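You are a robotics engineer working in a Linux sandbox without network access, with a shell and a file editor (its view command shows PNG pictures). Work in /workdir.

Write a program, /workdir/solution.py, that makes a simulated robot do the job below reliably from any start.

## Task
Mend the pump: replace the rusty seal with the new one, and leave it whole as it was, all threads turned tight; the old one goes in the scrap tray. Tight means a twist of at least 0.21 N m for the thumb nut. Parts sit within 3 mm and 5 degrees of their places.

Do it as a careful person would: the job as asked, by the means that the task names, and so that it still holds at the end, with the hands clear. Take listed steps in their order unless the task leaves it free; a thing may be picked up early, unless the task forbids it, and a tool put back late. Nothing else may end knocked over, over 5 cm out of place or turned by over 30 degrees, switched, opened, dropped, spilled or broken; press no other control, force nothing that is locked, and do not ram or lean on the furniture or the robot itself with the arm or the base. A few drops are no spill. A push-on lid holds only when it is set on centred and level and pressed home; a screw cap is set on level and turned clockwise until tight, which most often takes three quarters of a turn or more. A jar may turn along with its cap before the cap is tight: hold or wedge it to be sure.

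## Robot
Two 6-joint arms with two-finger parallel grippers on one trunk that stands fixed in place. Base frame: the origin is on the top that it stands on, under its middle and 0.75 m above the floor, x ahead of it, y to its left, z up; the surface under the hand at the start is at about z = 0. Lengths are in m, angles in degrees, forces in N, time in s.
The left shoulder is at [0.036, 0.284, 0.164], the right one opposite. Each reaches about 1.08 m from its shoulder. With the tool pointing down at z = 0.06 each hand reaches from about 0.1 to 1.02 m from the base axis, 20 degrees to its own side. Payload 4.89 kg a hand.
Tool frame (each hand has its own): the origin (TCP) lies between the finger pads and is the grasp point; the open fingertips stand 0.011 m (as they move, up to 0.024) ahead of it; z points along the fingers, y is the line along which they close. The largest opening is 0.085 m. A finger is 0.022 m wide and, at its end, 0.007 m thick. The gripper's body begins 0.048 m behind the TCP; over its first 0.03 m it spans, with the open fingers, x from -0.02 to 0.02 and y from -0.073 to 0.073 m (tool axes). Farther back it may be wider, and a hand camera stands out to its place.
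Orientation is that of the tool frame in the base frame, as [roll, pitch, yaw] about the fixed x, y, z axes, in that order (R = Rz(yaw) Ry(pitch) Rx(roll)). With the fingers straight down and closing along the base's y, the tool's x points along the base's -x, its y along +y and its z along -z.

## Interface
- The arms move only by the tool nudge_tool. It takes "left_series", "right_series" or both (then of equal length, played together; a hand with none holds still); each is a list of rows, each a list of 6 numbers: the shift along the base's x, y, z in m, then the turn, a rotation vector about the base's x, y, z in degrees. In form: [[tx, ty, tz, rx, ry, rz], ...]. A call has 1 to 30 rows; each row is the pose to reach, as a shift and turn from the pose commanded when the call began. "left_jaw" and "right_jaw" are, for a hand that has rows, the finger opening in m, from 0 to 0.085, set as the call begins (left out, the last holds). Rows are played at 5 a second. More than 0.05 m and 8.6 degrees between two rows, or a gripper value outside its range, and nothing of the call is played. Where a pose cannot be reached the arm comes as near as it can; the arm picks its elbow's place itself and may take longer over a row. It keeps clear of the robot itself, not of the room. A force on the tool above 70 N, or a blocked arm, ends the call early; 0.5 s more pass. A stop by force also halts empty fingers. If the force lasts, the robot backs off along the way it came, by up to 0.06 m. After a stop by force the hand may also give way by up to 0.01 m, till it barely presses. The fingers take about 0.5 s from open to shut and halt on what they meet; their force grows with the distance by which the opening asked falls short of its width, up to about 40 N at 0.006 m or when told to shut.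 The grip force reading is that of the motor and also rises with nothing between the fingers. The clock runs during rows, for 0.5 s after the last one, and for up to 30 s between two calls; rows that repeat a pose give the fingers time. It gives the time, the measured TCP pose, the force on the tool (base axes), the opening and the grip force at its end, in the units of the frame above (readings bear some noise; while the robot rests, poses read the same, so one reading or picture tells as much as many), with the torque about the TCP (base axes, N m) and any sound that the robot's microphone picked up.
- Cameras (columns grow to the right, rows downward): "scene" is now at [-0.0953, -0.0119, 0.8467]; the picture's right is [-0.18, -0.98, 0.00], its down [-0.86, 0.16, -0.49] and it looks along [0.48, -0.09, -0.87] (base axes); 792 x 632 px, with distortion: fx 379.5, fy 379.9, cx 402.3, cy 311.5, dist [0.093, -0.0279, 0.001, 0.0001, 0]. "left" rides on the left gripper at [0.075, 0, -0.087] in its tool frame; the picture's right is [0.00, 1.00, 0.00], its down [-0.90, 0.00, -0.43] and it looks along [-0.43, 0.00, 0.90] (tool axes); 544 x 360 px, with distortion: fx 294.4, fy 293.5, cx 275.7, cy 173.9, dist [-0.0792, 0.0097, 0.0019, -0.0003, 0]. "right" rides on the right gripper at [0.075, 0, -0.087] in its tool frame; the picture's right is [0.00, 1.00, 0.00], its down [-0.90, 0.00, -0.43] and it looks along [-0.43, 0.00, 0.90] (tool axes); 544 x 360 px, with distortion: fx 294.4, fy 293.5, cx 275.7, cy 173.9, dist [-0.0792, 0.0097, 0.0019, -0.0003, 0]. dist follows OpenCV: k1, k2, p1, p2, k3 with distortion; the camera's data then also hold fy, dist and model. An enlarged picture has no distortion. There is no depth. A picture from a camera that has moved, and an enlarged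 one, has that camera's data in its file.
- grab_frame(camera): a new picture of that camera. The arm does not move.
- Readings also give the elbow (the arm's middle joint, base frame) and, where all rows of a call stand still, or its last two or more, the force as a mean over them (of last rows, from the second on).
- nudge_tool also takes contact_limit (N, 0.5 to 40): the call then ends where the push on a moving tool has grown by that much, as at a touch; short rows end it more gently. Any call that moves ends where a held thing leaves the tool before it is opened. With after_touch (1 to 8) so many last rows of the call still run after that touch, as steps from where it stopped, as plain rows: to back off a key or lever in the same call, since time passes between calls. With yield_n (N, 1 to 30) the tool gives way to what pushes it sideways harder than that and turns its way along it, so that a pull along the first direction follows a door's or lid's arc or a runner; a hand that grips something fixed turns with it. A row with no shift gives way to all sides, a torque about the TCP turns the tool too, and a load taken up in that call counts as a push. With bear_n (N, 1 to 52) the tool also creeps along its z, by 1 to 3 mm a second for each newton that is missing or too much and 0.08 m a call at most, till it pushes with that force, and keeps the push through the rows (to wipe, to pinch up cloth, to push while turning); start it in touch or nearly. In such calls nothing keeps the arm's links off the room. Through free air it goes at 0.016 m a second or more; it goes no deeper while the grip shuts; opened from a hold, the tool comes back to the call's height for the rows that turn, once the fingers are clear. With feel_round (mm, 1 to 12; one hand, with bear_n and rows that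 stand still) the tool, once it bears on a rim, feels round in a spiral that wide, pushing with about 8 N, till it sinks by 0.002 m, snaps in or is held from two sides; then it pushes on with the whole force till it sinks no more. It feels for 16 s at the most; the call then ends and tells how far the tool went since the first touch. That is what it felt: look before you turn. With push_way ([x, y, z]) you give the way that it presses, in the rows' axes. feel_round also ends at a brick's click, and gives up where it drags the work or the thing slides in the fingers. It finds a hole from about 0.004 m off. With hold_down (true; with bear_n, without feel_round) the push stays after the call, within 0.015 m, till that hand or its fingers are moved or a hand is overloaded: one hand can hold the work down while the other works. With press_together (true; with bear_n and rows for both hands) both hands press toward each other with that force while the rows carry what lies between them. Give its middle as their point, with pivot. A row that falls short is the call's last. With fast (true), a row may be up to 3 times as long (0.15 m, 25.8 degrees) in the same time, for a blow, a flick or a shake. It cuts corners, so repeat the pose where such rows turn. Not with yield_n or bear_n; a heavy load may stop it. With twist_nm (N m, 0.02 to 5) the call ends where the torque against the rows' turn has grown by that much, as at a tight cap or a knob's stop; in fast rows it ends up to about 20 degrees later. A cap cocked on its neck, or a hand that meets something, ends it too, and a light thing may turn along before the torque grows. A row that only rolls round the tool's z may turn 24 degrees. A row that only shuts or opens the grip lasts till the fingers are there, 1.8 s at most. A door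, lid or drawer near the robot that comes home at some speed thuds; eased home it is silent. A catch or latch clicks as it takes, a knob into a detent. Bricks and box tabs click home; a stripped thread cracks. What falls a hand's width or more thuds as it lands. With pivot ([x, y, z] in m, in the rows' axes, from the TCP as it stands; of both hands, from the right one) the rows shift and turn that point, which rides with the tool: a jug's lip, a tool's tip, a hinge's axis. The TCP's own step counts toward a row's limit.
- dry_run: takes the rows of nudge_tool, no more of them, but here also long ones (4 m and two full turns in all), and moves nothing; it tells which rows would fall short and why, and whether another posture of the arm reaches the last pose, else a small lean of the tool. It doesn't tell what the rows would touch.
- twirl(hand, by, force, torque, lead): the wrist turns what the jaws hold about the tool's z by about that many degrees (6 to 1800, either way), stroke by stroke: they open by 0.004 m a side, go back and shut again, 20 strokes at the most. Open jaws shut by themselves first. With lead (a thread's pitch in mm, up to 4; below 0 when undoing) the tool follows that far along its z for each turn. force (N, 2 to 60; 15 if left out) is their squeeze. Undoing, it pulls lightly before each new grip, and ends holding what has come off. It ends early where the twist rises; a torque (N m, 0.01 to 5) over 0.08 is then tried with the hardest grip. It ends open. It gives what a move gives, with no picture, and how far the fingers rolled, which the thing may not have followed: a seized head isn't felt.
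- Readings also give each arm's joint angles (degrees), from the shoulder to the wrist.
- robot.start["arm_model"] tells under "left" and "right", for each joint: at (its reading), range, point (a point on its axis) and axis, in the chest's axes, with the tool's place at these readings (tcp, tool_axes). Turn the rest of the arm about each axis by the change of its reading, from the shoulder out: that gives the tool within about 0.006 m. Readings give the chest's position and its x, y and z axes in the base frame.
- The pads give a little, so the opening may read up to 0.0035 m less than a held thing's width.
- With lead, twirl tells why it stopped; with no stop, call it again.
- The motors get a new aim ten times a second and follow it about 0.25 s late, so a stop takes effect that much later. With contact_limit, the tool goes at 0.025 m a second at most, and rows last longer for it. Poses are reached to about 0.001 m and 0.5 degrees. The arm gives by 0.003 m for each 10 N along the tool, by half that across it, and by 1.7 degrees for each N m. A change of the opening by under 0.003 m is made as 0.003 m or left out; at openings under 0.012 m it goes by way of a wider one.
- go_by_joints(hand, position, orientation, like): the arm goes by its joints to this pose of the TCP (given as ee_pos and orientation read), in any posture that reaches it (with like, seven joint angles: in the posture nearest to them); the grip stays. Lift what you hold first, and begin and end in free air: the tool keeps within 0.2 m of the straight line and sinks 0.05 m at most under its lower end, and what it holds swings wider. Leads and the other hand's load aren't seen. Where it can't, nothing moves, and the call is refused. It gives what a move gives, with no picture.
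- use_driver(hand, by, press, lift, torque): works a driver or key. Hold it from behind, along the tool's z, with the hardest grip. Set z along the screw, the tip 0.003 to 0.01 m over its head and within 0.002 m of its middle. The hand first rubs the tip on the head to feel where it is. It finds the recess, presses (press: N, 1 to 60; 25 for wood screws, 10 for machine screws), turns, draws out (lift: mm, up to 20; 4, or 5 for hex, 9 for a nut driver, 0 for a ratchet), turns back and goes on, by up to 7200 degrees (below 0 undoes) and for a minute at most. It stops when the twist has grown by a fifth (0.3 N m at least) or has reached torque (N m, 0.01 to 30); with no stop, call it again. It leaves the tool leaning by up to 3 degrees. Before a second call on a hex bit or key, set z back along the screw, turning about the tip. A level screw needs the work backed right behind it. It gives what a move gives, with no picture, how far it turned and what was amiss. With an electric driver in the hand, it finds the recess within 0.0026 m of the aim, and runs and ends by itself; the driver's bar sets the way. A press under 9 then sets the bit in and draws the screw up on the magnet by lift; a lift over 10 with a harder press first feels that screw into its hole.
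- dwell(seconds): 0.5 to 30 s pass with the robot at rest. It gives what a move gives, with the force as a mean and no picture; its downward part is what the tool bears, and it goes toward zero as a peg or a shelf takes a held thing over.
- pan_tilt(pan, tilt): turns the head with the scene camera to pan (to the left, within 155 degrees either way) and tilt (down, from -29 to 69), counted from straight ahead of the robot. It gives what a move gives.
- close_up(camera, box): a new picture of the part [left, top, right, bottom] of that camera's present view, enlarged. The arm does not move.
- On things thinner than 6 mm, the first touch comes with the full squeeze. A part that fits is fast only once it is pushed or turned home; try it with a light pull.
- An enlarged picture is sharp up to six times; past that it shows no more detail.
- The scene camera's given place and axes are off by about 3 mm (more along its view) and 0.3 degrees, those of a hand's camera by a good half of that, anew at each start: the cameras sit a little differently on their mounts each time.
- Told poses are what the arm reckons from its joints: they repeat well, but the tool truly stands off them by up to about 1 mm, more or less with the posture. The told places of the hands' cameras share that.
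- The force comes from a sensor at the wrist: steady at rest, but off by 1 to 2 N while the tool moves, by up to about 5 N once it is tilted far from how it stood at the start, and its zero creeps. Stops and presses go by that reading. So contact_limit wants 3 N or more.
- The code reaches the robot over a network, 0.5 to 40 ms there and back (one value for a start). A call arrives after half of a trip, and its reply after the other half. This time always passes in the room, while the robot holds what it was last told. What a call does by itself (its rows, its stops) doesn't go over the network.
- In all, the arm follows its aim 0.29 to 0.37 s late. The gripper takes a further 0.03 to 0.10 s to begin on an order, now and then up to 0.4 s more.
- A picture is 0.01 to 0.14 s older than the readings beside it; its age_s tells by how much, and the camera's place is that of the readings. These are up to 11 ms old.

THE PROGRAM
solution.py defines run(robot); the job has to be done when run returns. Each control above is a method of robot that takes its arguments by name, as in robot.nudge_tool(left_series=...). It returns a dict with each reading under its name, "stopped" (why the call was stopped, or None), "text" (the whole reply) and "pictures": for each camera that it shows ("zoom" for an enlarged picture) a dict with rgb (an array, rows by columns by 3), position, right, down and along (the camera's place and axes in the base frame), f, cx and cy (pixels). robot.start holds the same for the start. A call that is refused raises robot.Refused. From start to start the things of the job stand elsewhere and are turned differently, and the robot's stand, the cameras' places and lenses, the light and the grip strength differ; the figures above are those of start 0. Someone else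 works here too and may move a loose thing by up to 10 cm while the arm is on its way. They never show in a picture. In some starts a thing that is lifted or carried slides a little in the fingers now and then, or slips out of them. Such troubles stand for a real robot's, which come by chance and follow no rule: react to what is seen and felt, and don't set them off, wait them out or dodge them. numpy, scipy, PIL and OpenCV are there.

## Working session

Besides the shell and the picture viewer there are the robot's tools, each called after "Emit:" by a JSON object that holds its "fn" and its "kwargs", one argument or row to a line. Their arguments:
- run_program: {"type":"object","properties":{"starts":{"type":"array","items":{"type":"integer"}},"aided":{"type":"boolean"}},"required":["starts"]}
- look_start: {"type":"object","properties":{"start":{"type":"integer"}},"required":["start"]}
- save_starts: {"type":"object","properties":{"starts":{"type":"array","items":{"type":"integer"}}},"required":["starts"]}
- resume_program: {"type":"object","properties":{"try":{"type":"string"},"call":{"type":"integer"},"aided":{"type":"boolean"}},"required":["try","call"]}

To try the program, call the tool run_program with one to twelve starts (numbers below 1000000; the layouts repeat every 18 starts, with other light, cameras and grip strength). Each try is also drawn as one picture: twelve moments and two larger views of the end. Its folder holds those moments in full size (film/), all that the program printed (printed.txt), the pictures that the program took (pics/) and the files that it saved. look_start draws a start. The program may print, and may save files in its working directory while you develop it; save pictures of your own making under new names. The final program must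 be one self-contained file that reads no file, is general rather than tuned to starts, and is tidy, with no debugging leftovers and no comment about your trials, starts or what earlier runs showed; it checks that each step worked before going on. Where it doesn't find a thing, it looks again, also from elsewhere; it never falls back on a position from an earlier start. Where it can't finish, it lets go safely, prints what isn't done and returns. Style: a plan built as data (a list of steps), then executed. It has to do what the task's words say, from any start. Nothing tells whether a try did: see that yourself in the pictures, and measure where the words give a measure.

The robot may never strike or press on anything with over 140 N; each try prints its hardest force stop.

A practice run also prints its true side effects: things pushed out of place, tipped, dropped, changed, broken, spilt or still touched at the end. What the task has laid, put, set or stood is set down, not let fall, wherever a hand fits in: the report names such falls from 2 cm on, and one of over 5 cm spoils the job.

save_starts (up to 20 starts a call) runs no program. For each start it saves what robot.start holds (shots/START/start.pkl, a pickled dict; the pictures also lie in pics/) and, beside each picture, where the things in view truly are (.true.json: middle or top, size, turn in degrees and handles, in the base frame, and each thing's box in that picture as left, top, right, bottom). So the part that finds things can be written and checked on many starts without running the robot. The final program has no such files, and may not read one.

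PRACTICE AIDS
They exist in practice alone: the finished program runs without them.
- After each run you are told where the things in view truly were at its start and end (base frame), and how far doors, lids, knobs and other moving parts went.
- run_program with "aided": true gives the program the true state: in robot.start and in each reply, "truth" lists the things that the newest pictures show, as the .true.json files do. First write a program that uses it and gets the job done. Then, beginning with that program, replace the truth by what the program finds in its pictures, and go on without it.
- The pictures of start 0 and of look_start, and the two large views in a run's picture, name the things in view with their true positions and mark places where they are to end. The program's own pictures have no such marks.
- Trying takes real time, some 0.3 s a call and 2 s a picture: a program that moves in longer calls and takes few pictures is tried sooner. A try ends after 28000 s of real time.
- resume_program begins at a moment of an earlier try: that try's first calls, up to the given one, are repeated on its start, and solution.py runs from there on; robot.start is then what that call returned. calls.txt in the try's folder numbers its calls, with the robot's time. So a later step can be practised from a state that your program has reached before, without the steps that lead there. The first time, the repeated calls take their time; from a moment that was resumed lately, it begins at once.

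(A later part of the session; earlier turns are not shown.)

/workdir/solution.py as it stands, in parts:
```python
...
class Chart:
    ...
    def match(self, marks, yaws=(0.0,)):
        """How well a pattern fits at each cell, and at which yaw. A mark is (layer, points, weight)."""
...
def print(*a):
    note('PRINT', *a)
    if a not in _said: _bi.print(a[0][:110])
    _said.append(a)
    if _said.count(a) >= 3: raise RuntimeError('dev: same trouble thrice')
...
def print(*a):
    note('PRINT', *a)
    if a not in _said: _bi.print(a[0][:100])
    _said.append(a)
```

Emit:
{"fn": "run_program", "kwargs": {
  "starts": [611],
  "aided": false
}}

```text
start 611: the program ran to its end; ended at 1319 s after 890 calls; force stops 0; side effects: none; picture: runs/020_start611/film.png
truly, at the start (base frame, m): new seal middle [0.271, -0.1, 0.006], turned -28.0 degrees; pump cover middle [0.204, 0.1, 0.176], turned -90.0 degrees; thumb nut middle [0.257, 0.1, 0.169], turned -90.0 degrees; thumb nut middle [0.164, 0.154, 0.169], turned -90.0 degrees; thumb nut middle [0.164, 0.046, 0.169], turned -90.0 degrees; pump scrap top [0.205, -0.23, 0.004], turned -90.0 degrees; leaflet middle [0.442, 0.392, 0.133], turned -103.0 degrees
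truly, at the end (base frame, m): new seal middle [0.195, 0.1, 0.131], turned 1.0 degrees; diffuser plate middle [0.196, 0.1, 0.158], turned -90.0 degrees; pump cover middle [0.204, 0.1, 0.176], turned -90.0 degrees; shaft cap middle [0.195, 0.1, 0.165], turned -90.0 degrees; thumb nut middle [0.257, 0.1, 0.169], turned 93.0 degrees; thumb nut middle [0.164, 0.153, 0.169], turned 113.0 degrees; thumb nut middle [0.164, 0.046, 0.169], turned 88.0 degrees; rusty seal middle [0.222, -0.229, 0.01], turned -90.0 degrees; pump scrap top [0.205, -0.23, 0.004], turned -90.0 degrees; scrap tray middle [0.205, -0.23, 0.014], turned -90.0 degrees
fit the new seal: the new seal is not where it was
The pump is mended.
```

```bash
cd /workdir; cp /tmp/solution_019.py solution.py; diff <(cut -d' ' -f1,4 runs/019_start611/calls.txt | cut -d' ' -f2) <(cut -d' ' -f4 runs/020_start611/calls.txt) | head -20; python - <<'E'
import re
def load(p):
    r=[]
    for l in open(p):
        m=re.match(r'(\d+) ([\d.]+) s (\w+)',l)
        if m: r.append((int(m[1]),float(m[2]),m[3]))
    return r
a=load('runs/019_start611/calls.txt'); b=load('runs/020_start611/calls.txt')
def mv(r):
    out=[];t=0
    for n,tt,name in r:
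        if name=='nudge_tool': out.append((n,round(tt-t,1),tt))
        t=tt
    return out
A,B=mv(a),mv(b)
print(len(A),len(B))
import difflib
for i,(x,y) in enumerate(zip(A,B)):
    if abs(x[1]-y[1])>0.55: print(i,x,y)
E
grep -n "STEP\|STOP" runs/020_start611/log.txt | cut -c1-330 | sed -n 1,120p
```

```text
298a299,300
> nudge_tool
> nudge_tool
478a481
> nudge_tool
487d489
< dry_run
518 521
59 (105, 1.0, 173.2) (105, 1.6, 172.8)
187 (298, 2.9, 481.3) (298, 1.2, 482.9)
188 (301, 2.8, 484.4) (299, 1.3, 484.2)
189 (302, 1.8, 486.2) (300, 2.6, 486.8)
192 (306, 1.0, 491.8) (306, 2.4, 494.2)
194 (311, 1.6, 495.4) (308, 1.0, 497.3)
195 (312, 2.9, 498.3) (309, 1.9, 499.2)
197 (317, 4.2, 503.8) (314, 2.9, 503.8)
199 (322, 2.6, 508.4) (319, 4.2, 509.3)
201 (325, 3.7, 513.2) (324, 2.6, 514.0)
202 (327, 2.9, 516.1) (325, 1.1, 515.1)
203 (329, 1.1, 517.2) (327, 3.9, 519.0)
207 (336, 1.8, 526.0) (336, 1.2, 527.4)
208 (338, 2.3, 528.3) (337, 2.9, 530.3)
210 (340, 1.0, 531.3) (340, 2.5, 534.6)
212 (345, 1.6, 534.7) (342, 1.0, 537.6)
213 (346, 2.8, 537.5) (343, 1.7, 539.3)
215 (351, 4.2, 543.1) (348, 2.9, 543.9)
217 (356, 2.6, 547.5) (353, 4.3, 549.5)
218 (360, 3.2, 550.8) (357, 1.3, 551.4)
219 (364, 3.2, 554.1) (358, 2.6, 554.0)
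220 (368, 4.3, 559.5) (362, 3.2, 557.3)
221 (369, 1.2, 560.7) (366, 3.3, 560.7)
223 (373, 2.9, 567.5) (371, 1.3, 567.7)
224 (375, 1.1, 568.6) (373, 3.9, 571.6)
231 (391, 1.0, 583.0) (391, 2.5, 587.5)
233 (396, 2.0, 586.8) (393, 1.0, 590.5)
234 (397, 3.3, 590.1) (394, 1.6, 592.1)
235 (398, 1.2, 591.3) (398, 2.1, 594.3)
237 (406, 3.3, 598.0) (400, 1.3, 598.8)
238 (410, 2.6, 601.6) (404, 3.2, 602.1)
239 (411, 1.3, 602.9) (408, 3.2, 605.4)
240 (415, 4.2, 607.2) (412, 2.6, 609.3)
241 (419, 2.9, 610.8) (413, 1.3, 610.6)
242 (420, 1.4, 612.2) (417, 4.3, 614.9)
243 (422, 3.9, 616.1) (421, 2.8, 618.5)
245 (427, 1.7, 619.1) (424, 3.6, 623.6)
246 (428, 2.8, 621.9) (426, 1.3, 625.0)
248 (433, 4.3, 627.5) (430, 2.9, 629.5)
250 (438, 2.1, 631.5) (435, 4.2, 635.0)
251 (442, 3.2, 634.8) (439, 1.3, 636.9)
252 (446, 3.3, 638.2) (440, 2.0, 638.9)
254 (455, 5.2, 648.8) (448, 3.2, 645.6)
255 (456, 2.1, 650.9) (452, 3.2, 648.9)
256 (457, 1.6, 652.5) (457, 5.3, 655.9)
258 (463, 4.8, 658.6) (459, 1.9, 659.0)
260 (469, 1.3, 661.5) (465, 4.0, 664.4)
261 (470, 5.0, 666.5) (466, 1.2, 665.6)
262 (471, 2.3, 668.8) (471, 1.3, 667.1)
263 (472, 1.2, 670.0) (472, 5.2, 672.3)
264 (476, 1.3, 678.3) (473, 2.3, 674.6)
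265 (477, 4.2, 682.5) (474, 1.2, 675.8)
267 (480, 3.6, 687.4) (479, 4.8, 688.2)
268 (482, 2.8, 690.3) (480, 1.4, 689.6)
270 (486, 2.8, 694.3) (483, 3.7, 694.6)
271 (490, 1.0, 695.7) (485, 2.9, 697.5)
272 (491, 2.8, 698.5) (487, 1.1, 698.6)
273 (492, 1.1, 699.6) (489, 2.7, 701.3)
274 (494, 2.5, 702.1) (492, 1.0, 702.5)
275 (495, 1.9, 704.0) (493, 3.3, 705.8)
277 (497, 1.7, 706.7) (496, 2.4, 709.4)
278 (501, 1.0, 707.9) (497, 2.1, 711.5)
279 (502, 1.6, 709.5) (498, 1.0, 712.5)
280 (504, 3.9, 713.4) (499, 1.6, 714.1)
281 (506, 2.8, 716.3) (503, 1.0, 715.3)
283 (510, 2.6, 720.1) (506, 3.7, 720.3)
284 (513, 1.7, 722.0) (508, 2.9, 723.2)
285 (514, 3.2, 725.2) (510, 1.1, 724.3)
286 (516, 1.3, 726.5) (512, 2.7, 727.0)
287 (517, 6.6, 733.1) (515, 1.7, 728.8)
288 (518, 1.3, 734.4) (516, 3.8, 732.6)
290 (520, 1.6, 737.0) (519, 6.6, 740.6)
293 (525, 1.0, 740.2) (522, 1.6, 744.4)
294 (529, 4.3, 744.6) (525, 1.0, 745.5)
295 (533, 3.6, 749.0) (526, 2.0, 747.5)
298 (538, 2.9, 757.1) (535, 3.8, 757.8)
300 (542, 2.7, 760.9) (538, 3.9, 763.2)
301 (545, 1.9, 762.9) (540, 2.9, 766.1)
302 (546, 2.8, 765.7) (542, 1.1, 767.2)
303 (547, 1.0, 766.7) (544, 2.7, 770.0)
304 (549, 1.3, 768.1) (547, 1.9, 771.9)
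305 (550, 6.0, 774.1) (548, 2.8, 774.7)
308 (555, 2.6, 779.4) (552, 6.0, 783.1)
310 (560, 4.2, 784.8) (554, 1.7, 785.8)
316 (573, 2.6, 800.4) (569, 3.7, 803.4)
317 (576, 1.6, 802.1) (571, 2.9, 806.3)
318 (577, 2.9, 805.0) (573, 1.1, 807.4)
319 (579, 1.3, 806.3) (575, 2.7, 810.1)
320 (580, 3.4, 809.7) (578, 1.6, 811.8)
321 (581, 1.0, 810.7) (579, 2.9, 814.7)
323 (583, 1.6, 813.8) (582, 3.3, 819.3)
326 (588, 4.0, 820.0) (585, 1.7, 823.5)
328 (592, 2.7, 823.8) (589, 1.0, 825.7)
329 (593, 1.0, 824.8) (590, 4.1, 829.8)
330 (597, 4.2, 829.1) (591, 1.0, 830.8)
331 (601, 1.2, 831.1) (594, 2.6, 833.5)
332 (602, 2.7, 833.8) (595, 1.0, 834.5)
333 (603, 1.2, 835.0) (599, 4.3, 838.9)
334 (605, 3.7, 838.7) (603, 1.2, 840.9)
337 (611, 1.1, 843.8) (607, 3.7, 848.5)
338 (612, 1.2, 845.0) (609, 2.9, 851.4)
342 (618, 1.9, 850.6) (615, 0.8, 855.7)
344 (621, 3.7, 855.7) (617, 1.6, 858.4)
345 (623, 2.9, 858.6) (620, 1.9, 860.4)
347 (627, 2.9, 863.3) (623, 3.7, 865.6)
348 (630, 2.0, 865.4) (625, 2.9, 868.5)
350 (632, 1.3, 868.7) (629, 2.8, 873.0)
351 (634, 1.3, 870.0) (632, 2.1, 875.1)
352 (635, 5.0, 875.0) (633, 2.0, 877.1)
355 (640, 2.4, 880.2) (637, 5.0, 884.7)
357 (645, 4.3, 885.6) (639, 1.6, 887.4)
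362 (656, 2.0, 899.7) (652, 1.2, 900.0)
363 (658, 3.2, 902.9) (654, 4.3, 904.3)
364 (661, 2.0, 905.0) (656, 3.5, 907.8)
365 (662, 2.5, 907.5) (658, 1.6, 909.4)
366 (663, 1.2, 908.7) (660, 3.2, 912.6)
368 (666, 4.4, 914.8) (664, 2.7, 917.4)
371 (671, 2.6, 920.1) (668, 4.3, 924.9)
373 (676, 4.2, 925.7) (670, 1.8, 927.8)
379 (689, 2.9, 942.2) (685, 3.9, 946.4)
380 (692, 1.9, 944.1) (687, 2.9, 949.3)
381 (693, 4.6, 948.7) (689, 1.1, 950.4)
382 (694, 2.1, 950.8) (691, 2.7, 953.1)
383 (695, 1.0, 951.8) (694, 1.9, 955.1)
384 (697, 1.3, 953.1) (695, 4.6, 959.7)
385 (698, 2.8, 955.9) (696, 2.1, 961.8)
388 (702, 1.1, 959.7) (700, 2.5, 966.6)
390 (705, 3.7, 964.6) (702, 1.7, 969.3)
391 (707, 2.9, 967.5) (704, 1.3, 970.6)
392 (709, 4.1, 971.6) (705, 1.2, 971.8)
393 (710, 1.1, 972.7) (707, 3.9, 975.7)
394 (711, 3.8, 976.5) (709, 2.9, 978.6)
412 (729, 2.5, 1029.6) (728, 3.8, 1032.7)
413 (730, 1.2, 1030.8) (729, 4.5, 1037.2)
415 (732, 1.6, 1033.5) (731, 2.5, 1040.7)
416 (735, 3.8, 1037.4) (732, 1.2, 1041.9)
417 (736, 1.7, 1039.1) (733, 1.1, 1043.0)
418 (740, 4.7, 1043.9) (734, 1.6, 1044.6)
419 (741, 2.4, 1046.3) (737, 3.8, 1048.5)
420 (745, 4.6, 1052.2) (738, 1.1, 1049.6)
421 (746, 1.5, 1053.7) (742, 4.6, 1054.3)
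422 (748, 3.9, 1057.6) (743, 2.5, 1056.8)
423 (750, 2.8, 1060.5) (747, 4.4, 1062.4)
425 (754, 2.7, 1064.4) (750, 3.9, 1067.8)
426 (757, 2.0, 1066.5) (752, 2.9, 1070.7)
427 (758, 4.4, 1070.9) (754, 1.1, 1071.8)
428 (759, 1.3, 1072.2) (756, 2.7, 1074.5)
429 (761, 1.3, 1073.5) (759, 2.0, 1076.6)
430 (762, 2.7, 1076.2) (760, 4.5, 1081.1)
433 (766, 1.1, 1080.0) (764, 3.0, 1086.6)
434 (767, 4.6, 1084.6) (765, 1.0, 1087.6)
435 (768, 4.7, 1089.3) (766, 1.7, 1089.3)
437 (771, 3.7, 1094.2) (769, 4.6, 1095.0)
438 (773, 2.9, 1097.1) (770, 4.7, 1099.7)
439 (775, 4.0, 1101.2) (771, 1.2, 1100.9)
440 (776, 1.1, 1102.3) (773, 3.7, 1104.6)
441 (777, 3.8, 1106.1) (775, 2.9, 1107.5)
459 (795, 2.2, 1158.0) (794, 3.9, 1161.1)
460 (796, 1.5, 1159.5) (795, 4.1, 1165.2)
462 (798, 1.7, 1162.2) (797, 2.3, 1168.5)
465 (806, 4.9, 1169.5) (800, 1.7, 1172.6)
466 (807, 2.4, 1171.9) (803, 1.2, 1173.8)
467 (811, 2.6, 1175.9) (804, 1.1, 1174.9)
468 (812, 1.4, 1177.3) (808, 4.8, 1179.8)
469 (814, 3.8, 1181.2) (809, 2.5, 1182.3)
472 (820, 2.7, 1188.0) (816, 3.6, 1191.2)
473 (823, 1.9, 1189.9) (818, 2.9, 1194.2)
474 (824, 5.0, 1194.9) (820, 1.1, 1195.3)
476 (826, 1.0, 1198.3) (825, 1.8, 1199.9)
477 (828, 1.4, 1199.7) (826, 5.1, 1205.0)
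481 (833, 1.1, 1206.1) (831, 2.9, 1212.5)
483 (836, 3.7, 1211.0) (833, 1.6, 1215.1)
484 (838, 2.8, 1213.9) (835, 1.0, 1216.2)
485 (840, 4.0, 1218.0) (836, 1.2, 1217.4)
486 (841, 1.5, 1219.5) (838, 3.8, 1221.3)
487 (842, 3.8, 1223.3) (840, 2.9, 1224.3)
505 (860, 2.2, 1276.4) (859, 3.8, 1278.3)
506 (861, 1.8, 1278.2) (860, 4.5, 1282.8)
508 (863, 1.7, 1280.9) (862, 2.4, 1286.3)
509 (866, 3.1, 1284.0) (863, 1.2, 1287.5)
511 (871, 4.3, 1290.0) (865, 1.6, 1290.2)
512 (875, 1.3, 1292.2) (868, 3.6, 1293.9)
513 (876, 4.2, 1296.4) (869, 1.7, 1295.6)
514 (880, 3.2, 1299.7) (873, 4.2, 1299.9)
515 (884, 3.2, 1303.0) (877, 1.2, 1302.4)
516 (887, 1.6, 1305.6) (878, 4.3, 1306.7)
1:STEP swing the left arm aside
3:STEP find the pump and the scrap tray
38:STEP unscrew nut 1
84:  #88 t=154(5s) r nudge n=11 {'contact_limit': 4} | p [0.3699, -0.098, 0.027] o [179.9, 0.1, -179.9] F [0.7, -0.3, 0.6] T [0.02, 0.08, 0.02] gap 0.026 37.6 q6 28.5 STOP stopped in row 8 (right hand): the force on the tool changed by as much as was asked; the commanded pose now l
96:STEP unscrew nut 2
141:  #144 t=262(5s) r nudge n=11 {'contact_limit': 4} | p [0.3226, -0.1459, 0.027] o [-179.9, 0.2, -179.9] F [0.8, 0.2, 0.1] T [0.0, 0.08, 0.01] gap 0.0281 37.6 q6 25.6 STOP stopped in row 8 (right hand): the force on the tool changed by as much as was asked; the commanded pose now l
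153:STEP unscrew nut 3
197:  #199 t=368(7s) r nudge n=11 {'contact_limit': 4} | p [0.3941, -0.1624, 0.0271] o [180.0, 0.0, 180.0] F [0.2, -0.2, 0.3] T [0.04, 0.03, 0.02] gap 0.026 37.8 q6 19.2 STOP stopped in row 7 (right hand): the force on the tool changed by as much as was asked; the commanded pose now l
209:STEP take off the cover
234:  #233 t=410(7s) r nudge n=12 {'contact_limit': 4} | p [0.4827, -0.0414, 0.0521] o [179.9, 0.0, 179.9] F [-0.1, 0.0, -3.1] T [0.01, -0.01, 0.03] gap 0.0319 37.8 q6 28.3 STOP stopped in row 8 (right hand): the force on the tool changed by as much as was asked; the commanded pose now l
246:STEP take out the diffuser
271:  #267 t=450(7s) r nudge n=11 {'contact_limit': 4} | p [0.3304, -0.0095, 0.032] o [179.9, 0.1, -159.9] F [0.5, 0.0, -0.1] T [0.06, 0.06, 0.02] gap 0.0379 37.9 q6 20.7 STOP stopped in row 7 (right hand): the force on the tool changed by as much as was asked; the commanded pose now l
283:STEP pull off the shaft cap
314:  #307 t=496(7s) r nudge n=11 {'contact_limit': 4} | p [0.4581, -0.1613, 0.0264] o [-179.9, -0.1, -179.7] F [-0.1, 0.0, -0.1] T [0.03, -0.01, 0.02] gap 0.0199 38.0 q6 16.3 STOP stopped in row 8 (right hand): the force on the tool changed by as much as was asked; the commanded pose now l
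326:STEP take out the impeller
351:  #341 t=537(6s) r nudge n=11 {'contact_limit': 4} | p [0.3378, -0.2335, 0.0343] o [-180.0, 0.1, 179.8] F [-0.1, 0.0, 0.5] T [0.0, 0.08, 0.02] gap 0.024 37.8 q6 10.4 STOP stopped in row 7 (right hand): the force on the tool changed by as much as was asked; the commanded pose now l
363:STEP put the rusty seal in the scrap tray
400:  #392 t=590(8s) r nudge n=11 {'contact_limit': 4} | p [0.2219, -0.229, 0.0304] o [-179.9, -0.1, 179.8] F [0.5, 0.5, -0.4] T [-0.06, 0.06, 0.01] gap 0.026 37.5 q6 17.7 STOP stopped in row 7 (right hand): the force on the tool changed by as much as was asked; the commanded pose now l
421:STEP fit the new seal
439:STEP fit the new seal
492:  #497 t=712(5s) r nudge n=11 {'contact_limit': 4} | p [0.4219, -0.2257, 0.0272] o [-179.9, 10.1, 179.8] F [-0.4, 0.1, -0.8] T [-0.01, -0.1, 0.02] gap 0.0252 37.6 q6 10.4 STOP stopped in row 7 (right hand): the force on the tool changed by as much as was asked; the commanded pose now l
521:  #520 t=742(3s) r nudge n=4 {'contact_limit': 8} | p [0.1945, 0.1003, 0.1517] o [179.8, -0.3, -74.5] F [0.2, 0.4, -0.2] T [-0.03, -0.01, 0.02] gap 0.0252 37.2 q6 -44.4 STOP stopped in row 3 (right hand): the force on the tool changed by as much as was asked; the commanded pose now l
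532:STEP fit the impeller
557:  #552 t=783(17s) r nudge n=28 {'contact_limit': 8} | p [0.1942, 0.0998, 0.171] o [179.9, 1.0, -180.0] F [0.1, -0.1, -0.2] T [0.03, 0.01, 0.02] gap 0.024 37.8 q6 61.5 STOP stopped in row 27 (right hand): the force on the tool changed by as much as was asked; the commanded pose now 
567:STEP press on the shaft cap
591:  #582 t=819(9s) r nudge n=18 {'contact_limit': 8} | p [0.1948, 0.1002, 0.1902] o [-179.9, -0.2, 179.9] F [-0.2, 0.3, -0.6] T [-0.05, 0.03, 0.0] gap 0.0199 38.0 q6 61.1 STOP stopped in row 14 (right hand): the force on the tool changed by as much as was asked; the commanded pose now 
598:  #590 t=830(15s) r nudge n=20 {'contact_limit': 40} | p [0.194, 0.1001, 0.1956] o [179.8, 0.2, 179.9] F [0.1, 0.9, 1.1] T [0.0, -0.05, 0.01] gap 0.0 28.2 q6 61.2 STOP stopped in row 18 (right hand): the force on the tool changed by as much as was asked; the commanded pose now  ['heard: snap']
628:STEP fit the diffuser
653:  #637 t=885(14s) r nudge n=23 {'contact_limit': 8} | p [0.1953, 0.1001, 0.1795] o [-180.0, 0.2, 174.8] F [0.1, 0.0, -0.4] T [0.02, -0.01, 0.02] gap 0.0376 37.8 q6 66.3 STOP stopped in row 22 (right hand): the force on the tool changed by as much as was asked; the commanded pose now 
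663:STEP fit the cover
688:  #668 t=925(13s) r nudge n=20 {'contact_limit': 8} | p [0.1948, 0.1002, 0.2064] o [180.0, 0.0, -180.0] F [-0.5, -0.2, -3.1] T [0.08, -0.08, 0.02] gap 0.0319 37.9 q6 61.1 STOP stopped in row 19 (right hand): the force on the tool changed by as much as was asked; the commanded pose now 
698:STEP screw nut 1 tight
724:  #700 t=967(9s) r nudge n=12 {'contact_limit': 8} | p [0.2566, 0.0999, 0.1953] o [179.7, 0.2, 28.3] F [0.0, 0.2, -0.7] T [0.0, 0.09, 0.02] gap 0.026 37.8 q6 -152.9 STOP stopped in row 10 (right hand): the force on the tool changed by as much as was asked; the commanded pose now 
755:  #729 t=1037(41s) r nudge n=29 {'twist_nm': 0.3, 'right_jaw': 0.0} | p [0.2568, 0.0996, 0.188] o [-179.9, 0.0, -118.3] F [0.1, 0.0, -0.9] T [0.04, -0.02, -0.36] gap 0.026 37.9 q6 -6.3 STOP stopped in row 19 (right hand): the torque grew by the amount asked; the commanded pose is now the measured on
758:  #732 t=1042(8s) r nudge n=29 {'twist_nm': 0.3, 'right_jaw': 0.0} | p [0.2567, 0.0995, 0.1869] o [180.0, 0.1, 42.0] F [-0.1, -0.6, -0.5] T [0.04, 0.04, -0.16] gap 0.0276 37.9 q6 -166.7 STOP stopped in row 3 (right hand): the torque grew by the amount asked; the commanded pose is now the measured one
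769:STEP screw nut 2 tight
794:  #764 t=1087(13s) r nudge n=13 {'contact_limit': 8} | p [0.1637, 0.1534, 0.1958] o [179.9, 0.4, 84.1] F [-0.4, -0.2, -0.5] T [0.06, 0.02, 0.02] gap 0.0281 38.1 q6 162.4 STOP stopped in row 12 (right hand): the force on the tool changed by as much as was asked; the commanded pose now 
827:  #795 t=1165(47s) r nudge n=29 {'twist_nm': 0.3, 'right_jaw': 0.0} | p [0.1639, 0.1537, 0.1876] o [179.8, 0.0, -87.4] F [0.0, -0.4, -0.7] T [0.04, 0.09, -0.37] gap 0.0256 37.3 q6 -26.3 STOP stopped in row 17 (right hand): the torque grew by the amount asked; the commanded pose is now the measured on
830:  #798 t=1170(12s) r nudge n=29 {'twist_nm': 0.3, 'right_jaw': 0.0} | p [0.1642, 0.1538, 0.1867] o [180.0, 0.1, 45.8] F [-0.4, -0.8, -0.7] T [0.11, -0.03, -0.42] gap 0.0256 37.8 q6 -159.3 STOP stopped in row 4 (right hand): the torque grew by the amount asked; the commanded pose is now the measured one
841:STEP screw nut 3 tight
867:  #831 t=1212(14s) r nudge n=13 {'contact_limit': 8} | p [0.1635, 0.0457, 0.1957] o [179.9, 0.1, 33.8] F [-0.6, -0.2, -0.5] T [0.04, -0.01, 0.03] gap 0.026 38.0 q6 -152.6 STOP stopped in row 12 (right hand): the force on the tool changed by as much as was asked; the commanded pose now 
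898:  #860 t=1283(35s) r nudge n=29 {'twist_nm': 0.3, 'right_jaw': 0.0} | p [0.1637, 0.0463, 0.1873] o [-179.8, 0.2, -114.2] F [0.0, -0.4, -0.3] T [0.14, 0.04, -0.4] gap 0.0256 38.0 q6 -4.5 STOP stopped in row 19 (right hand): the torque grew by the amount asked; the commanded pose is now the measured on
901:  #863 t=1288(10s) r nudge n=29 {'twist_nm': 0.3, 'right_jaw': 0.0} | p [0.164, 0.046, 0.1867] o [179.9, -0.2, 49.6] F [-0.2, -0.7, -0.5] T [0.09, -0.02, -0.18] gap 0.0276 37.5 q6 -168.4 STOP stopped in row 3 (right hand): the torque grew by the amount asked; the commanded pose is now the measured one
911:STEP see that the rusty seal still lies in the tray
921:STEP draw the hand clear
```

```bash
cd /workdir; grep -n "#9[6-9] \|#10[0-9] \|#11[0-9] \|#12[0-9] " runs/020_start611/log.txt | cut -c1-260; echo; paste <(sed -n 98,132p runs/019_start611/calls.txt) <(sed -n 98,132p runs/020_start611/calls.txt); echo; sed -n 292,312p runs/020_start611/log.txt | cut -c1-260; paste <(sed -n 288,304p runs/019_start611/calls.txt) <(sed -n 288,304p runs/020_start611/calls.txt)
```

```text
91:  #96 t=163(2s) r nudge n=1 {'right_jaw': 0.085} | p [0.1944, 0.0994, 0.2251] o [-179.8, -0.2, -115.2] F [0.2, -0.2, -0.3] T [0.04, 0.02, 0.0] gap 0.0848 0.1 q6 -3.7
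92:  #97 picture 16 close_up {'camera': 'right', 'box': [80, 48, 473, 309]}
93:  #100 t=167(6s) r nudge n=18 {} | p [0.1944, 0.0996, 0.2247] o [-180.0, -0.1, 114.9] F [0.3, 0.1, -0.3] T [-0.02, 0.04, 0.01] gap 0.0848 0.0 q6 126.1
94:  #101 picture 17 close_up {'camera': 'right', 'box': [79, 48, 473, 309]}
97:  #103 t=169(2s) r nudge n=3 {} | p [0.1942, 0.0995, 0.2884] o [-180.0, -0.1, 115.0] F [0.5, -0.3, -0.3] T [0.03, 0.07, -0.01] gap 0.0848 0.0 q6 126.0
98:  #104 t=171(3s) r nudge n=7 {} | p [0.1631, 0.1535, 0.288] o [179.8, 0.0, 78.5] F [0.5, -0.4, -0.5] T [0.06, 0.06, 0.02] gap 0.0848 0.0 q6 168.1
99:  #105 t=173(3s) r nudge n=1 {'right_jaw': 0.0413} | p [0.1632, 0.1534, 0.288] o [179.8, 0.0, 78.5] F [0.4, -0.1, -0.4] T [0.02, 0.05, 0.01] gap 0.0408 0.0 q6 168.1
100:  #106 picture 18 close_up {'camera': 'right', 'box': [194, 92, 357, 200]}
102:  #107 t=177(6s) r nudge n=16 {'contact_limit': 6} | p [0.1639, 0.1533, 0.2281] o [179.8, 0.0, 78.5] F [0.2, -0.1, -0.1] T [0.01, 0.02, 0.03] gap 0.0408 0.0 q6 168.0
103:  #108 picture 19 close_up {'camera': 'right', 'box': [193, 129, 357, 237]}
105:  #109 t=180(4s) r nudge n=11 {'contact_limit': 6} | p [0.1639, 0.1535, 0.188] o [179.8, 0.0, 78.5] F [0.0, -0.1, 0.2] T [0.02, 0.01, 0.02] gap 0.0408 0.0 q6 168.0
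106:  #110 picture 20 close_up {'camera': 'right', 'box': [177, 160, 373, 290]}
108:  #111 t=184(32s) r nudge n=16 {'right_jaw': 0.0} | p [0.1637, 0.1537, 0.1894] o [180.0, 0.1, 54.4] F [0.5, 0.3, -0.1] T [-0.01, 0.05, -0.02] gap 0.0271 38.0 q6 -167.9
109:  #112 t=185(4s) r nudge n=1 {'right_jaw': 0.0363} | p [0.1637, 0.1537, 0.1893] o [180.0, 0.1, 54.5] F [0.4, 0.1, -0.2] T [-0.01, 0.05, 0.01] gap 0.0364 0.1 q6 -168.1
110:  #113 t=189(6s) r nudge n=16 {} | p [0.1637, 0.1537, 0.189] o [180.0, 0.0, 78.5] F [-0.1, -0.4, 0.0] T [0.05, -0.01, 0.01] gap 0.0364 0.1 q6 168.0
111:  #114 t=193(32s) r nudge n=16 {'right_jaw': 0.0} | p [0.1642, 0.1542, 0.1902] o [-179.9, -0.1, 54.8] F [0.5, 5.0, -0.6] T [-0.07, -0.04, -0.02] gap 0.026 37.9 q6 -168.3
112:  #115 t=194(7s) r nudge n=1 {'right_jaw': 0.0363} | p [0.1642, 0.1543, 0.1902] o [-179.9, -0.1, 54.9] F [0.0, 0.1, -0.4] T [-0.02, 0.01, 0.0] gap 0.036 0.0 q6 -168.5
113:  #116 t=198(8s) r nudge n=16 {} | p [0.164, 0.1531, 0.1899] o [-179.9, 0.0, 78.3] F [0.1, -0.8, -0.1] T [0.11, 0.02, 0.01] gap 0.036 0.0 q6 168.1
114:  #117 t=202(30s) r nudge n=16 {'right_jaw': 0.0} | p [0.1635, 0.1534, 0.1912] o [-179.9, 0.2, 54.5] F [-2.3, -0.1, 0.6] T [-0.01, 0.12, -0.01] gap 0.0281 37.9 q6 -168.1
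115:  #118 t=203(7s) r nudge n=1 {'right_jaw': 0.0363} | p [0.1634, 0.1534, 0.1912] o [-179.9, 0.2, 54.6] F [0.0, -0.2, -0.2] T [0.03, 0.02, 0.0] gap 0.0367 0.1 q6 -168.2
116:  #119 t=207(8s) r nudge n=16 {} | p [0.164, 0.1533, 0.1921] o [-179.8, 0.1, 78.4] F [-0.1, -0.1, -0.2] T [0.0, 0.0, -0.01] gap 0.0367 0.0 q6 168.0
117:  #120 t=211(27s) r nudge n=16 {'right_jaw': 0.0} | p [0.1635, 0.1533, 0.1933] o [-179.7, 0.1, 54.6] F [-3.1, -0.6, 2.5] T [0.04, 0.0, -0.03] gap 0.026 38.3 q6 -168.2
118:  #121 t=213(6s) r nudge n=1 {'right_jaw': 0.0363} | p [0.1635, 0.1533, 0.1933] o [-179.8, 0.1, 54.7] F [0.2, -0.3, -0.4] T [0.04, 0.03, 0.0] gap 0.036 0.1 q6 -168.4
119:  #122 t=216(6s) r nudge n=16 {} | p [0.1638, 0.1533, 0.1923] o [179.9, 0.1, 78.4] F [0.1, 0.2, -0.3] T [-0.03, 0.03, 0.01] gap 0.036 0.0 q6 168.1
120:  #123 t=221(26s) r nudge n=16 {'right_jaw': 0.0} | p [0.1635, 0.1535, 0.1936] o [179.9, 0.0, 54.5] F [0.3, -0.2, -0.1] T [-0.07, 0.06, -0.01] gap 0.0281 37.4 q6 -168.0
121:  #124 t=222(3s) r nudge n=1 {'right_jaw': 0.0363} | p [0.1635, 0.1535, 0.1936] o [179.9, 0.0, 54.5] F [0.4, 0.3, -0.5] T [-0.04, 0.07, 0.01] gap 0.0367 0.1 q6 -168.0
122:  #125 t=226(6s) r nudge n=16 {} | p [0.1636, 0.1536, 0.194] o [-179.8, 0.1, 78.4] F [0.0, -0.1, -0.4] T [0.03, 0.0, 0.0] gap 0.0367 0.1 q6 168.0
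123:  #126 t=230(24s) r nudge n=16 {'right_jaw': 0.0} | p [0.1635, 0.1536, 0.1955] o [-179.8, 0.1, 54.5] F [0.3, -0.5, -0.3] T [0.07, 0.04, -0.02] gap 0.026 38.1 q6 -168.1
124:  #127 t=231(6s) r nudge n=2 {} | p [0.1635, 0.1536, 0.1955] o [-179.8, 0.1, 54.4] F [0.3, -0.7, -0.4] T [0.07, 0.03, 0.02] gap 0.026 38.2 q6 -168.0
125:  #128 t=232(6s) r nudge n=3 {} | p [0.1635, 0.1536, 0.1955] o [-179.8, 0.1, 54.4] F [0.6, -0.1, -6.0] T [0.08, 0.04, 0.03] gap 0.026 37.9 q6 -168.0
126:  #129 t=233(4s) r nudge n=1 {} | p [0.1635, 0.1536, 0.1955] o [-179.8, 0.1, 54.4] F [-0.2, -1.2, -0.8] T [0.07, 0.03, 0.03] gap 0.026 37.5 q6 -168.0

98 163.9 s dry_run	98 162.8 s dry_run
99 163.9 s dry_run	99 162.8 s dry_run
100 168.2 s nudge_tool	100 167.1 s nudge_tool
101 168.2 s close_up	101 167.1 s close_up
102 168.9 s dry_run	102 167.9 s dry_run
103 170.1 s nudge_tool	103 169.1 s nudge_tool
104 172.2 s nudge_tool	104 171.2 s nudge_tool
105 173.2 s nudge_tool	105 172.8 s nudge_tool
106 173.2 s close_up	106 172.8 s close_up
107 177.1 s nudge_tool	107 176.7 s nudge_tool
108 177.1 s close_up	108 176.8 s close_up
109 180.0 s nudge_tool	109 179.6 s nudge_tool
110 180.0 s close_up	110 179.7 s close_up
111 184.2 s nudge_tool	111 184.0 s nudge_tool
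112 185.2 s nudge_tool	112 185.1 s nudge_tool
113 189.1 s nudge_tool	113 188.9 s nudge_tool
114 193.1 s nudge_tool	114 192.9 s nudge_tool
115 194.1 s nudge_tool	115 194.4 s nudge_tool
116 198.0 s nudge_tool	116 198.2 s nudge_tool
117 202.0 s nudge_tool	117 202.3 s nudge_tool
118 203.1 s nudge_tool	118 203.3 s nudge_tool
119 206.9 s nudge_tool	119 207.2 s nudge_tool
120 210.9 s nudge_tool	120 211.2 s nudge_tool
121 212.0 s nudge_tool	121 212.7 s nudge_tool
122 215.8 s nudge_tool	122 216.5 s nudge_tool
123 219.8 s nudge_tool	123 220.8 s nudge_tool
124 220.9 s nudge_tool	124 221.9 s nudge_tool
125 224.7 s nudge_tool	125 225.7 s nudge_tool
126 228.8 s nudge_tool	126 229.8 s nudge_tool
127 229.8 s nudge_tool	127 230.8 s nudge_tool
128 231.1 s nudge_tool	128 232.0 s nudge_tool
129 231.9 s nudge_tool	129 232.9 s nudge_tool
130 232.9 s nudge_tool	130 233.7 s nudge_tool
131 236.8 s nudge_tool	131 237.6 s nudge_tool
132 240.8 s nudge_tool	132 241.6 s nudge_tool

   confirm shaft cap True [194.4, 99.5, 157.0] tilt 0.0 yaw 0.0 share 0.67 n 73 col 0.94 
  #289 t=474(7s) r nudge n=11 {'contact_limit': 6} | p [0.1942, 0.0994, 0.1836] o [-179.9, -0.1, 179.7] F [-0.1, -0.1, -0.6] T [0.03, -0.01, 0.02] gap 0.0331 0.1 q6 61.3
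  #290 picture 50 close_up {'camera': 'right', 'box': [192, 170, 361, 281]}
   confirm shaft cap True [194.5, 99.6, 157.0] tilt 0.0 yaw 0.0 share 0.65 n 73 col 0.89 
  #291 t=475(4s) r nudge n=1 {'right_jaw': 0.0} | p [0.1942, 0.0997, 0.184] o [-179.9, -0.1, -179.8] F [0.2, 2.2, 0.2] T [-0.02, 0.03, 0.0] gap 0.0199 37.7 q6 60.9
  #292 picture 51 close_up {'camera': 'right', 'box': [192, 169, 360, 281]}
   confirm shaft cap True [194.5, 99.6, 157.0] tilt 0.0 yaw 0.0 share 0.70 n 73 col 0.89 
   grasped shaft cap [-0.4, -0.1, 26.8] tilt 179.9
  #293 t=477(6s) r nudge n=3 {} | p [0.1942, 0.0998, 0.184] o [-179.9, -0.1, -179.8] F [1.2, 2.7, -7.6] T [0.03, 0.01, 0.0] gap 0.0199 37.6 q6 60.9
  #294 t=478(6s) r nudge n=3 {} | p [0.1942, 0.0998, 0.184] o [-179.9, -0.1, -179.8] F [1.6, 3.1, -9.9] T [0.06, 0.02, 0.01] gap 0.0199 38.9 q6 60.9
  #295 t=479(6s) r nudge n=3 {} | p [0.1942, 0.0998, 0.184] o [-179.9, -0.1, -179.8] F [1.6, 3.7, -12.7] T [0.08, -0.03, 0.01] gap 0.0199 37.8 q6 60.9
  #296 t=480(5s) r nudge n=3 {} | p [0.1942, 0.0998, 0.184] o [-179.9, -0.1, -179.8] F [2.0, 4.6, -14.8] T [0.06, -0.02, 0.02] gap 0.0199 37.9 q6 60.9
  #297 t=482(6s) r nudge n=3 {} | p [0.1942, 0.0997, 0.184] o [-179.8, -0.1, -179.8] F [2.3, 5.1, -17.1] T [0.1, -0.04, 0.01] gap 0.0199 37.8 q6 60.9
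  #298 t=483(7s) r nudge n=3 {} | p [0.1942, 0.0997, 0.184] o [-179.8, -0.1, -179.8] F [2.5, 5.7, -19.6] T [0.11, -0.04, 0.01] gap 0.0199 38.0 q6 60.9
  #299 t=484(6s) r nudge n=3 {} | p [0.1941, 0.0999, 0.1929] o [-179.9, 0.0, -179.8] F [0.7, 0.2, -1.1] T [-0.04, 0.1, -0.01] gap 0.0199 37.2 q6 60.9 ['heard: pop']
  #300 t=487(9s) r nudge n=10 {'contact_limit': 15} | p [0.1938, 0.0995, 0.2426] o [-179.9, 0.0, -179.8] F [0.2, -0.2, -0.8] T [0.04, 0.04, -0.01] gap 0.0199 37.8 q6 60.9
   chose [457.6, -161.9, 26.8] yaw 180 lean 0 dry 60
  #303 t=490(9s) r nudge n=11 {} | p [0.4572, -0.1619, 0.2424] o [-179.9, -0.1, 179.8] F [0.2, 0.2, -0.6] T [-0.02, 0.06, 0.01] gap 0.0199 38.3 q6 16.8
  #304 t=492(6s) r nudge n=6 {} | p [0.4573, -0.1619, 0.0767] o [-179.9, -0.1, 179.8] F [-0.2, -0.7, -0.5] T [0.1, 0.0, 0.02] gap 0.0199 38.2 q6 16.8
  #305 picture 52 close_up {'camera': 'right', 'box': [38, 45, 513, 360]}
   grip shaft cap  [-0.3, -0.2, 26.9] tilt 179.8 steady 0.80 slid 0.82 n 73 slid at [-0.3, -0.2, 26.6] world [457.2, -162.2, 49.9] 
288 468.2 s close_up	288 471.5 s close_up
289 471.1 s nudge_tool	289 474.4 s nudge_tool
290 471.1 s close_up	290 474.4 s close_up
291 472.2 s nudge_tool	291 475.4 s nudge_tool
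292 472.2 s close_up	292 475.5 s close_up
293 473.5 s nudge_tool	293 476.8 s nudge_tool
294 474.7 s nudge_tool	294 478.0 s nudge_tool
295 476.0 s nudge_tool	295 479.2 s nudge_tool
296 477.2 s nudge_tool	296 480.5 s nudge_tool
297 478.4 s nudge_tool	297 481.7 s nudge_tool
298 481.3 s nudge_tool	298 482.9 s nudge_tool
299 481.5 s dry_run	299 484.2 s nudge_tool
300 481.6 s dry_run	300 486.8 s nudge_tool
301 484.4 s nudge_tool	301 487.1 s dry_run
302 486.2 s nudge_tool	302 487.1 s dry_run
303 486.3 s close_up	303 489.9 s nudge_tool
304 488.7 s nudge_tool	304 491.8 s nudge_tool
```

```bash
cd /workdir; python - <<'E'
import re,difflib
def load(p):
    r=[];t=0
    for l in open(p):
        m=re.match(r'(\d+) ([\d.]+) s (\w+)',l)
        if m:
            tt=float(m[2]); r.append((int(m[1]),round(tt-t,1),m[3],tt)); t=tt
    return r
a=load('runs/019_start611/calls.txt'); b=load('runs/020_start611/calls.txt')
# align by DP on names and durations
import numpy as np
n,m=len(a),len(b)
D=np.zeros((n+1,m+1)); D[:,0]=np.arange(n+1)*2; D[0,:]=np.arange(m+1)*2
for i in range(n):
    for j in range(max(0,i-15),min(m,i+15)):
        pass
INF=1e9
D=np.full((n+1,m+1),INF); D[0,0]=0; P={}
for i in range(n+1):
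    for j in range(max(0,i-12),min(m,i+12)+1):
        if i==j==0: continue
        c=[]
        if i and j and a[i-1][2]==b[j-1][2]: c.append((D[i-1,j-1]+min(abs(a[i-1][1]-b[j-1][1]),2),(i-1,j-1)))
        if i: c.append((D[i-1,j]+2,(i-1,j)))
        if j: c.append((D[i,j-1]+2,(i,j-1)))
        D[i,j],P[i,j]=min(c)
i,j=n,m; out=[]
while (i,j)!=(0,0):
    pi,pj=P[i,j]
    out.append((a[i-1] if pi<i else None,b[j-1] if pj<j else None)); i,j=pi,pj
log={int(re.match(r'\s+#(\d+)',l)[1]):l.strip() for l in open('runs/020_start611/log.txt') if re.match(r'\s+#(\d+)',l)}
for x,y in out[::-1]:
    if x is None or y is None or (x[2]=='nudge_tool' and abs(x[1]-y[1])>0.35): print(x,y,log.get(y[0],'')[:130] if y else '')
E
```

```text
(105, 1.0, 'nudge_tool', 173.2) (105, 1.6, 'nudge_tool', 172.8) #105 t=173(3s) r nudge n=1 {'right_jaw': 0.0413} | p [0.1632, 0.1534, 0.288] o [179.8, 0.0, 78.5] F [0.4, -0.1, -0.4] T [0.02, 0.0
(115, 1.0, 'nudge_tool', 194.1) (115, 1.5, 'nudge_tool', 194.4) #115 t=194(7s) r nudge n=1 {'right_jaw': 0.0363} | p [0.1642, 0.1543, 0.1902] o [-179.9, -0.1, 54.9] F [0.0, 0.1, -0.4] T [-0.02, 
(121, 1.1, 'nudge_tool', 212.0) (121, 1.5, 'nudge_tool', 212.7) #121 t=213(6s) r nudge n=1 {'right_jaw': 0.0363} | p [0.1635, 0.1533, 0.1933] o [-179.8, 0.1, 54.7] F [0.2, -0.3, -0.4] T [0.04, 0
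(171, 1.0, 'nudge_tool', 299.4) (171, 1.5, 'nudge_tool', 301.9) #171 t=302(10s) r nudge n=1 {'right_jaw': 0.0363} | p [0.1636, 0.0462, 0.1904] o [179.9, 0.1, 49.0] F [0.5, 0.2, -0.9] T [-0.04, 0
(177, 1.5, 'nudge_tool', 318.1) (177, 1.0, 'nudge_tool', 320.1) #177 t=320(6s) r nudge n=1 {'right_jaw': 0.0363} | p [0.1645, 0.0457, 0.1928] o [-179.8, 0.1, 49.3] F [0.3, 0.1, -0.7] T [0.0, 0.0
(180, 1.0, 'nudge_tool', 327.0) (180, 1.4, 'nudge_tool', 329.4) #180 t=329(9s) r nudge n=1 {'right_jaw': 0.0363} | p [0.1634, 0.0455, 0.1938] o [-179.8, 0.0, 49.4] F [0.4, 0.1, -1.2] T [0.0, 0.0
None (294, 1.2, 'nudge_tool', 478.0) #294 t=478(6s) r nudge n=3 {} | p [0.1942, 0.0998, 0.184] o [-179.9, -0.1, -179.8] F [1.6, 3.1, -9.9] T [0.06, 0.02, 0.01] gap 0.0
None (299, 1.3, 'nudge_tool', 484.2) #299 t=484(6s) r nudge n=3 {} | p [0.1941, 0.0999, 0.1929] o [-179.9, 0.0, -179.8] F [0.7, 0.2, -1.1] T [-0.04, 0.1, -0.01] gap 0.
(456, 2.1, 'nudge_tool', 650.9) (458, 1.2, 'nudge_tool', 657.1) #458 t=657(3s) r nudge n=3 {} | p [0.1954, -0.0407, 0.2999] o [-179.8, 20.1, -154.8] F [0.0, -0.1, -1.2] T [0.05, -0.06, 0.02] gap
(463, 4.8, 'nudge_tool', 658.6) (465, 4.0, 'nudge_tool', 664.4) #465 t=664(8s) r nudge n=17 {} | p [0.2488, -0.057, 0.1637] o [-179.8, 20.0, -60.3] F [-0.8, -1.1, -1.0] T [0.15, -0.08, -0.06] ga
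(477, 4.2, 'nudge_tool', 682.5) (479, 4.8, 'nudge_tool', 688.2) #479 t=688(10s) r nudge n=21 {} | p [0.2288, -0.0434, 0.1748] o [176.4, 8.0, -113.3] F [-0.2, -0.2, -1.1] T [0.06, -0.01, 0.0] gap
None (480, 1.4, 'nudge_tool', 689.6) #480 t=690(3s) r nudge n=4 {} | p [0.2285, -0.0461, 0.1748] o [179.8, 9.9, -90.1] F [0.1, -0.3, -1.0] T [0.06, 0.03, 0.0] gap 0.08
(489, 0.1, 'dry_run', 694.7) None 
(491, 2.8, 'nudge_tool', 698.5) (493, 3.3, 'nudge_tool', 705.8) #493 t=706(10s) r nudge n=13 {} | p [0.4215, -0.226, 0.1019] o [-179.9, 10.1, -179.7] F [0.2, 0.0, -1.1] T [-0.01, 0.02, 0.02] gap
(514, 3.2, 'nudge_tool', 725.2) (516, 3.8, 'nudge_tool', 732.6) #516 t=733(13s) r nudge n=16 {} | p [0.1939, 0.0995, 0.233] o [179.8, -0.2, -74.5] F [0.2, -0.2, -1.3] T [0.03, 0.02, 0.01] gap 0.
(524, 1.1, 'nudge_tool', 739.2) (526, 2.0, 'nudge_tool', 747.5) #526 t=748(3s) r nudge n=7 {} | p [0.1941, 0.0996, 0.2246] o [179.9, 0.1, -115.0] F [-0.5, 0.2, -0.9] T [-0.02, -0.06, 0.0] gap 0.
(556, 1.1, 'nudge_tool', 780.5) (558, 1.6, 'nudge_tool', 790.1) #558 t=790(3s) r nudge n=2 {'right_jaw': 0.085} | p [0.1939, 0.0994, 0.2254] o [-180.0, -0.2, 115.2] F [-0.3, -0.1, -0.3] T [0.03,
(656, 2.0, 'nudge_tool', 899.7) (658, 1.6, 'nudge_tool', 909.4) #658 t=909(4s) r nudge n=1 {'right_jaw': 0.0} | p [0.4825, -0.0416, 0.0524] o [180.0, -0.1, -179.9] F [-0.1, -0.5, -0.5] T [0.04, 
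(736, 1.7, 'nudge_tool', 1039.1) (738, 1.1, 'nudge_tool', 1049.6) #738 t=1050(2s) r nudge n=2 {'right_jaw': 0.085} | p [0.194, 0.1001, 0.2259] o [-179.9, -0.1, -65.0] F [-0.5, -0.8, -0.7] T [0.11,
(829, 2.4, 'nudge_tool', 1202.1) (831, 2.9, 'nudge_tool', 1212.5) #831 t=1212(14s) r nudge n=13 {'contact_limit': 8} | p [0.1635, 0.0457, 0.1957] o [179.9, 0.1, 33.8] F [-0.6, -0.2, -0.5] T [0.04,
(841, 1.5, 'nudge_tool', 1219.5) (843, 1.1, 'nudge_tool', 1229.4) #843 t=1229(3s) r nudge n=1 {'right_jaw': 0.0363} | p [0.1638, 0.046, 0.1942] o [179.9, 0.2, 73.1] F [-0.3, -0.5, -0.4] T [0.07, -
(853, 1.1, 'nudge_tool', 1255.2) (855, 1.5, 'nudge_tool', 1265.6) #855 t=1266(7s) r nudge n=1 {'right_jaw': 0.0363} | p [0.164, 0.0466, 0.1898] o [179.8, 0.0, 72.7] F [0.1, -0.7, -1.0] T [0.09, 0.
(856, 1.5, 'nudge_tool', 1264.7) (858, 1.0, 'nudge_tool', 1274.5) #858 t=1274(4s) r nudge n=1 {'right_jaw': 0.0363} | p [0.1636, 0.0457, 0.1885] o [-179.9, 0.1, 73.2] F [0.0, -0.2, -0.7] T [0.02, 
(861, 1.8, 'nudge_tool', 1278.2) (863, 1.2, 'nudge_tool', 1287.5) #863 t=1288(10s) r nudge n=29 {'twist_nm': 0.3, 'right_jaw': 0.0} | p [0.164, 0.046, 0.1867] o [179.9, -0.2, 49.6] F [-0.2, -0.7, 
(866, 3.1, 'nudge_tool', 1284.0) (868, 3.6, 'nudge_tool', 1293.9) #868 t=1294(8s) r nudge n=15 {} | p [0.1946, 0.1001, 0.2376] o [179.9, -0.1, -54.7] F [-0.3, -0.8, -0.6] T [0.1, -0.03, 0.02] gap 
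```

```bash
cd /workdir; paste <(sed -n 578,594p runs/019_start611/calls.txt) <(sed -n 580,596p runs/020_start611/calls.txt); sed -n 591,600p runs/020_start611/log.txt | cut -c1-220
cat > solution.py <<'E'
def run(robot):
    print(robot.start.get("stopped"))
    print(robot.start["text"][:900])
E
```

```text
578 805.0 s close_up	580 814.7 s close_up
579 806.3 s nudge_tool	581 816.0 s nudge_tool
580 809.7 s nudge_tool	582 819.3 s nudge_tool
581 810.7 s nudge_tool	583 820.4 s nudge_tool
582 812.2 s nudge_tool	584 821.8 s nudge_tool
583 813.8 s nudge_tool	585 823.5 s nudge_tool
584 813.9 s dry_run	586 823.6 s dry_run
585 813.9 s dry_run	587 823.6 s dry_run
586 815.0 s nudge_tool	588 824.7 s nudge_tool
587 816.0 s nudge_tool	589 825.7 s nudge_tool
588 820.0 s nudge_tool	590 829.8 s nudge_tool
589 821.1 s nudge_tool	591 830.8 s nudge_tool
590 821.1 s dry_run	592 830.8 s dry_run
591 821.1 s dry_run	593 830.9 s dry_run
592 823.8 s nudge_tool	594 833.5 s nudge_tool
593 824.8 s nudge_tool	595 834.5 s nudge_tool
594 824.8 s close_up	596 834.6 s close_up
  #582 t=819(9s) r nudge n=18 {'contact_limit': 8} | p [0.1948, 0.1002, 0.1902] o [-179.9, -0.2, 179.9] F [-0.2, 0.3, -0.6] T [-0.05, 0.03, 0.0] gap 0.0199 38.0 q6 61.1 STOP stopped in row 14 (right hand): the force on t
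  #583 t=820(4s) r nudge n=2 {'bear_n': 8} | p [0.1947, 0.1, 0.1857] o [-179.9, -0.2, 179.9] F [-1.1, 0.2, 3.2] T [-0.06, -0.04, 0.02] gap 0.0199 37.6 q6 61.0
  #584 t=822(4s) r nudge n=1 {'right_jaw': 0.0332} | p [0.1947, 0.1, 0.1857] o [-179.9, -0.2, 179.9] F [-0.5, 0.2, -1.0] T [-0.03, -0.06, 0.02] gap 0.0329 0.1 q6 61.1
  #585 t=824(3s) r nudge n=5 {} | p [0.1959, 0.0996, 0.2439] o [-179.9, -0.2, 179.9] F [-0.7, -0.2, -1.1] T [0.03, -0.09, 0.01] gap 0.0329 0.1 q6 60.9
   chose [194.1, 99.8, 185.3] yaw -180 lean 0 dry 146
  #588 t=825(2s) r nudge n=2 {} | p [0.1949, 0.0995, 0.2438] o [-179.9, -0.2, 179.9] F [-0.3, 0.1, -0.9] T [-0.02, -0.03, 0.01] gap 0.0329 0.0 q6 61.1
  #589 t=826(2s) r nudge n=2 {'right_jaw': 0.0} | p [0.1939, 0.0996, 0.2098] o [-179.9, -0.2, 179.9] F [-0.2, 0.0, -0.9] T [0.0, -0.02, 0.03] gap 0.0 30.5 q6 61.1
  #590 t=830(15s) r nudge n=20 {'contact_limit': 40} | p [0.194, 0.1001, 0.1956] o [179.8, 0.2, 179.9] F [0.1, 0.9, 1.1] T [0.0, -0.05, 0.01] gap 0.0 28.2 q6 61.2 STOP stopped in row 18 (right hand): the force on the too
  #591 t=831(3s) r nudge n=2 {} | p [0.1945, 0.0994, 0.2256] o [179.9, 0.2, 179.9] F [-0.3, -0.1, -1.2] T [0.01, -0.04, 0.01] gap 0.0 30.6 q6 61.1
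  #594 t=834(5s) r nudge n=10 {} | p [0.1946, 0.0996, 0.2257] o [179.9, 0.2, 114.8] F [0.5, -0.2, -1.3] T [0.03, 0.08, 0.0] gap 0.0 30.6 q6 126.3
```

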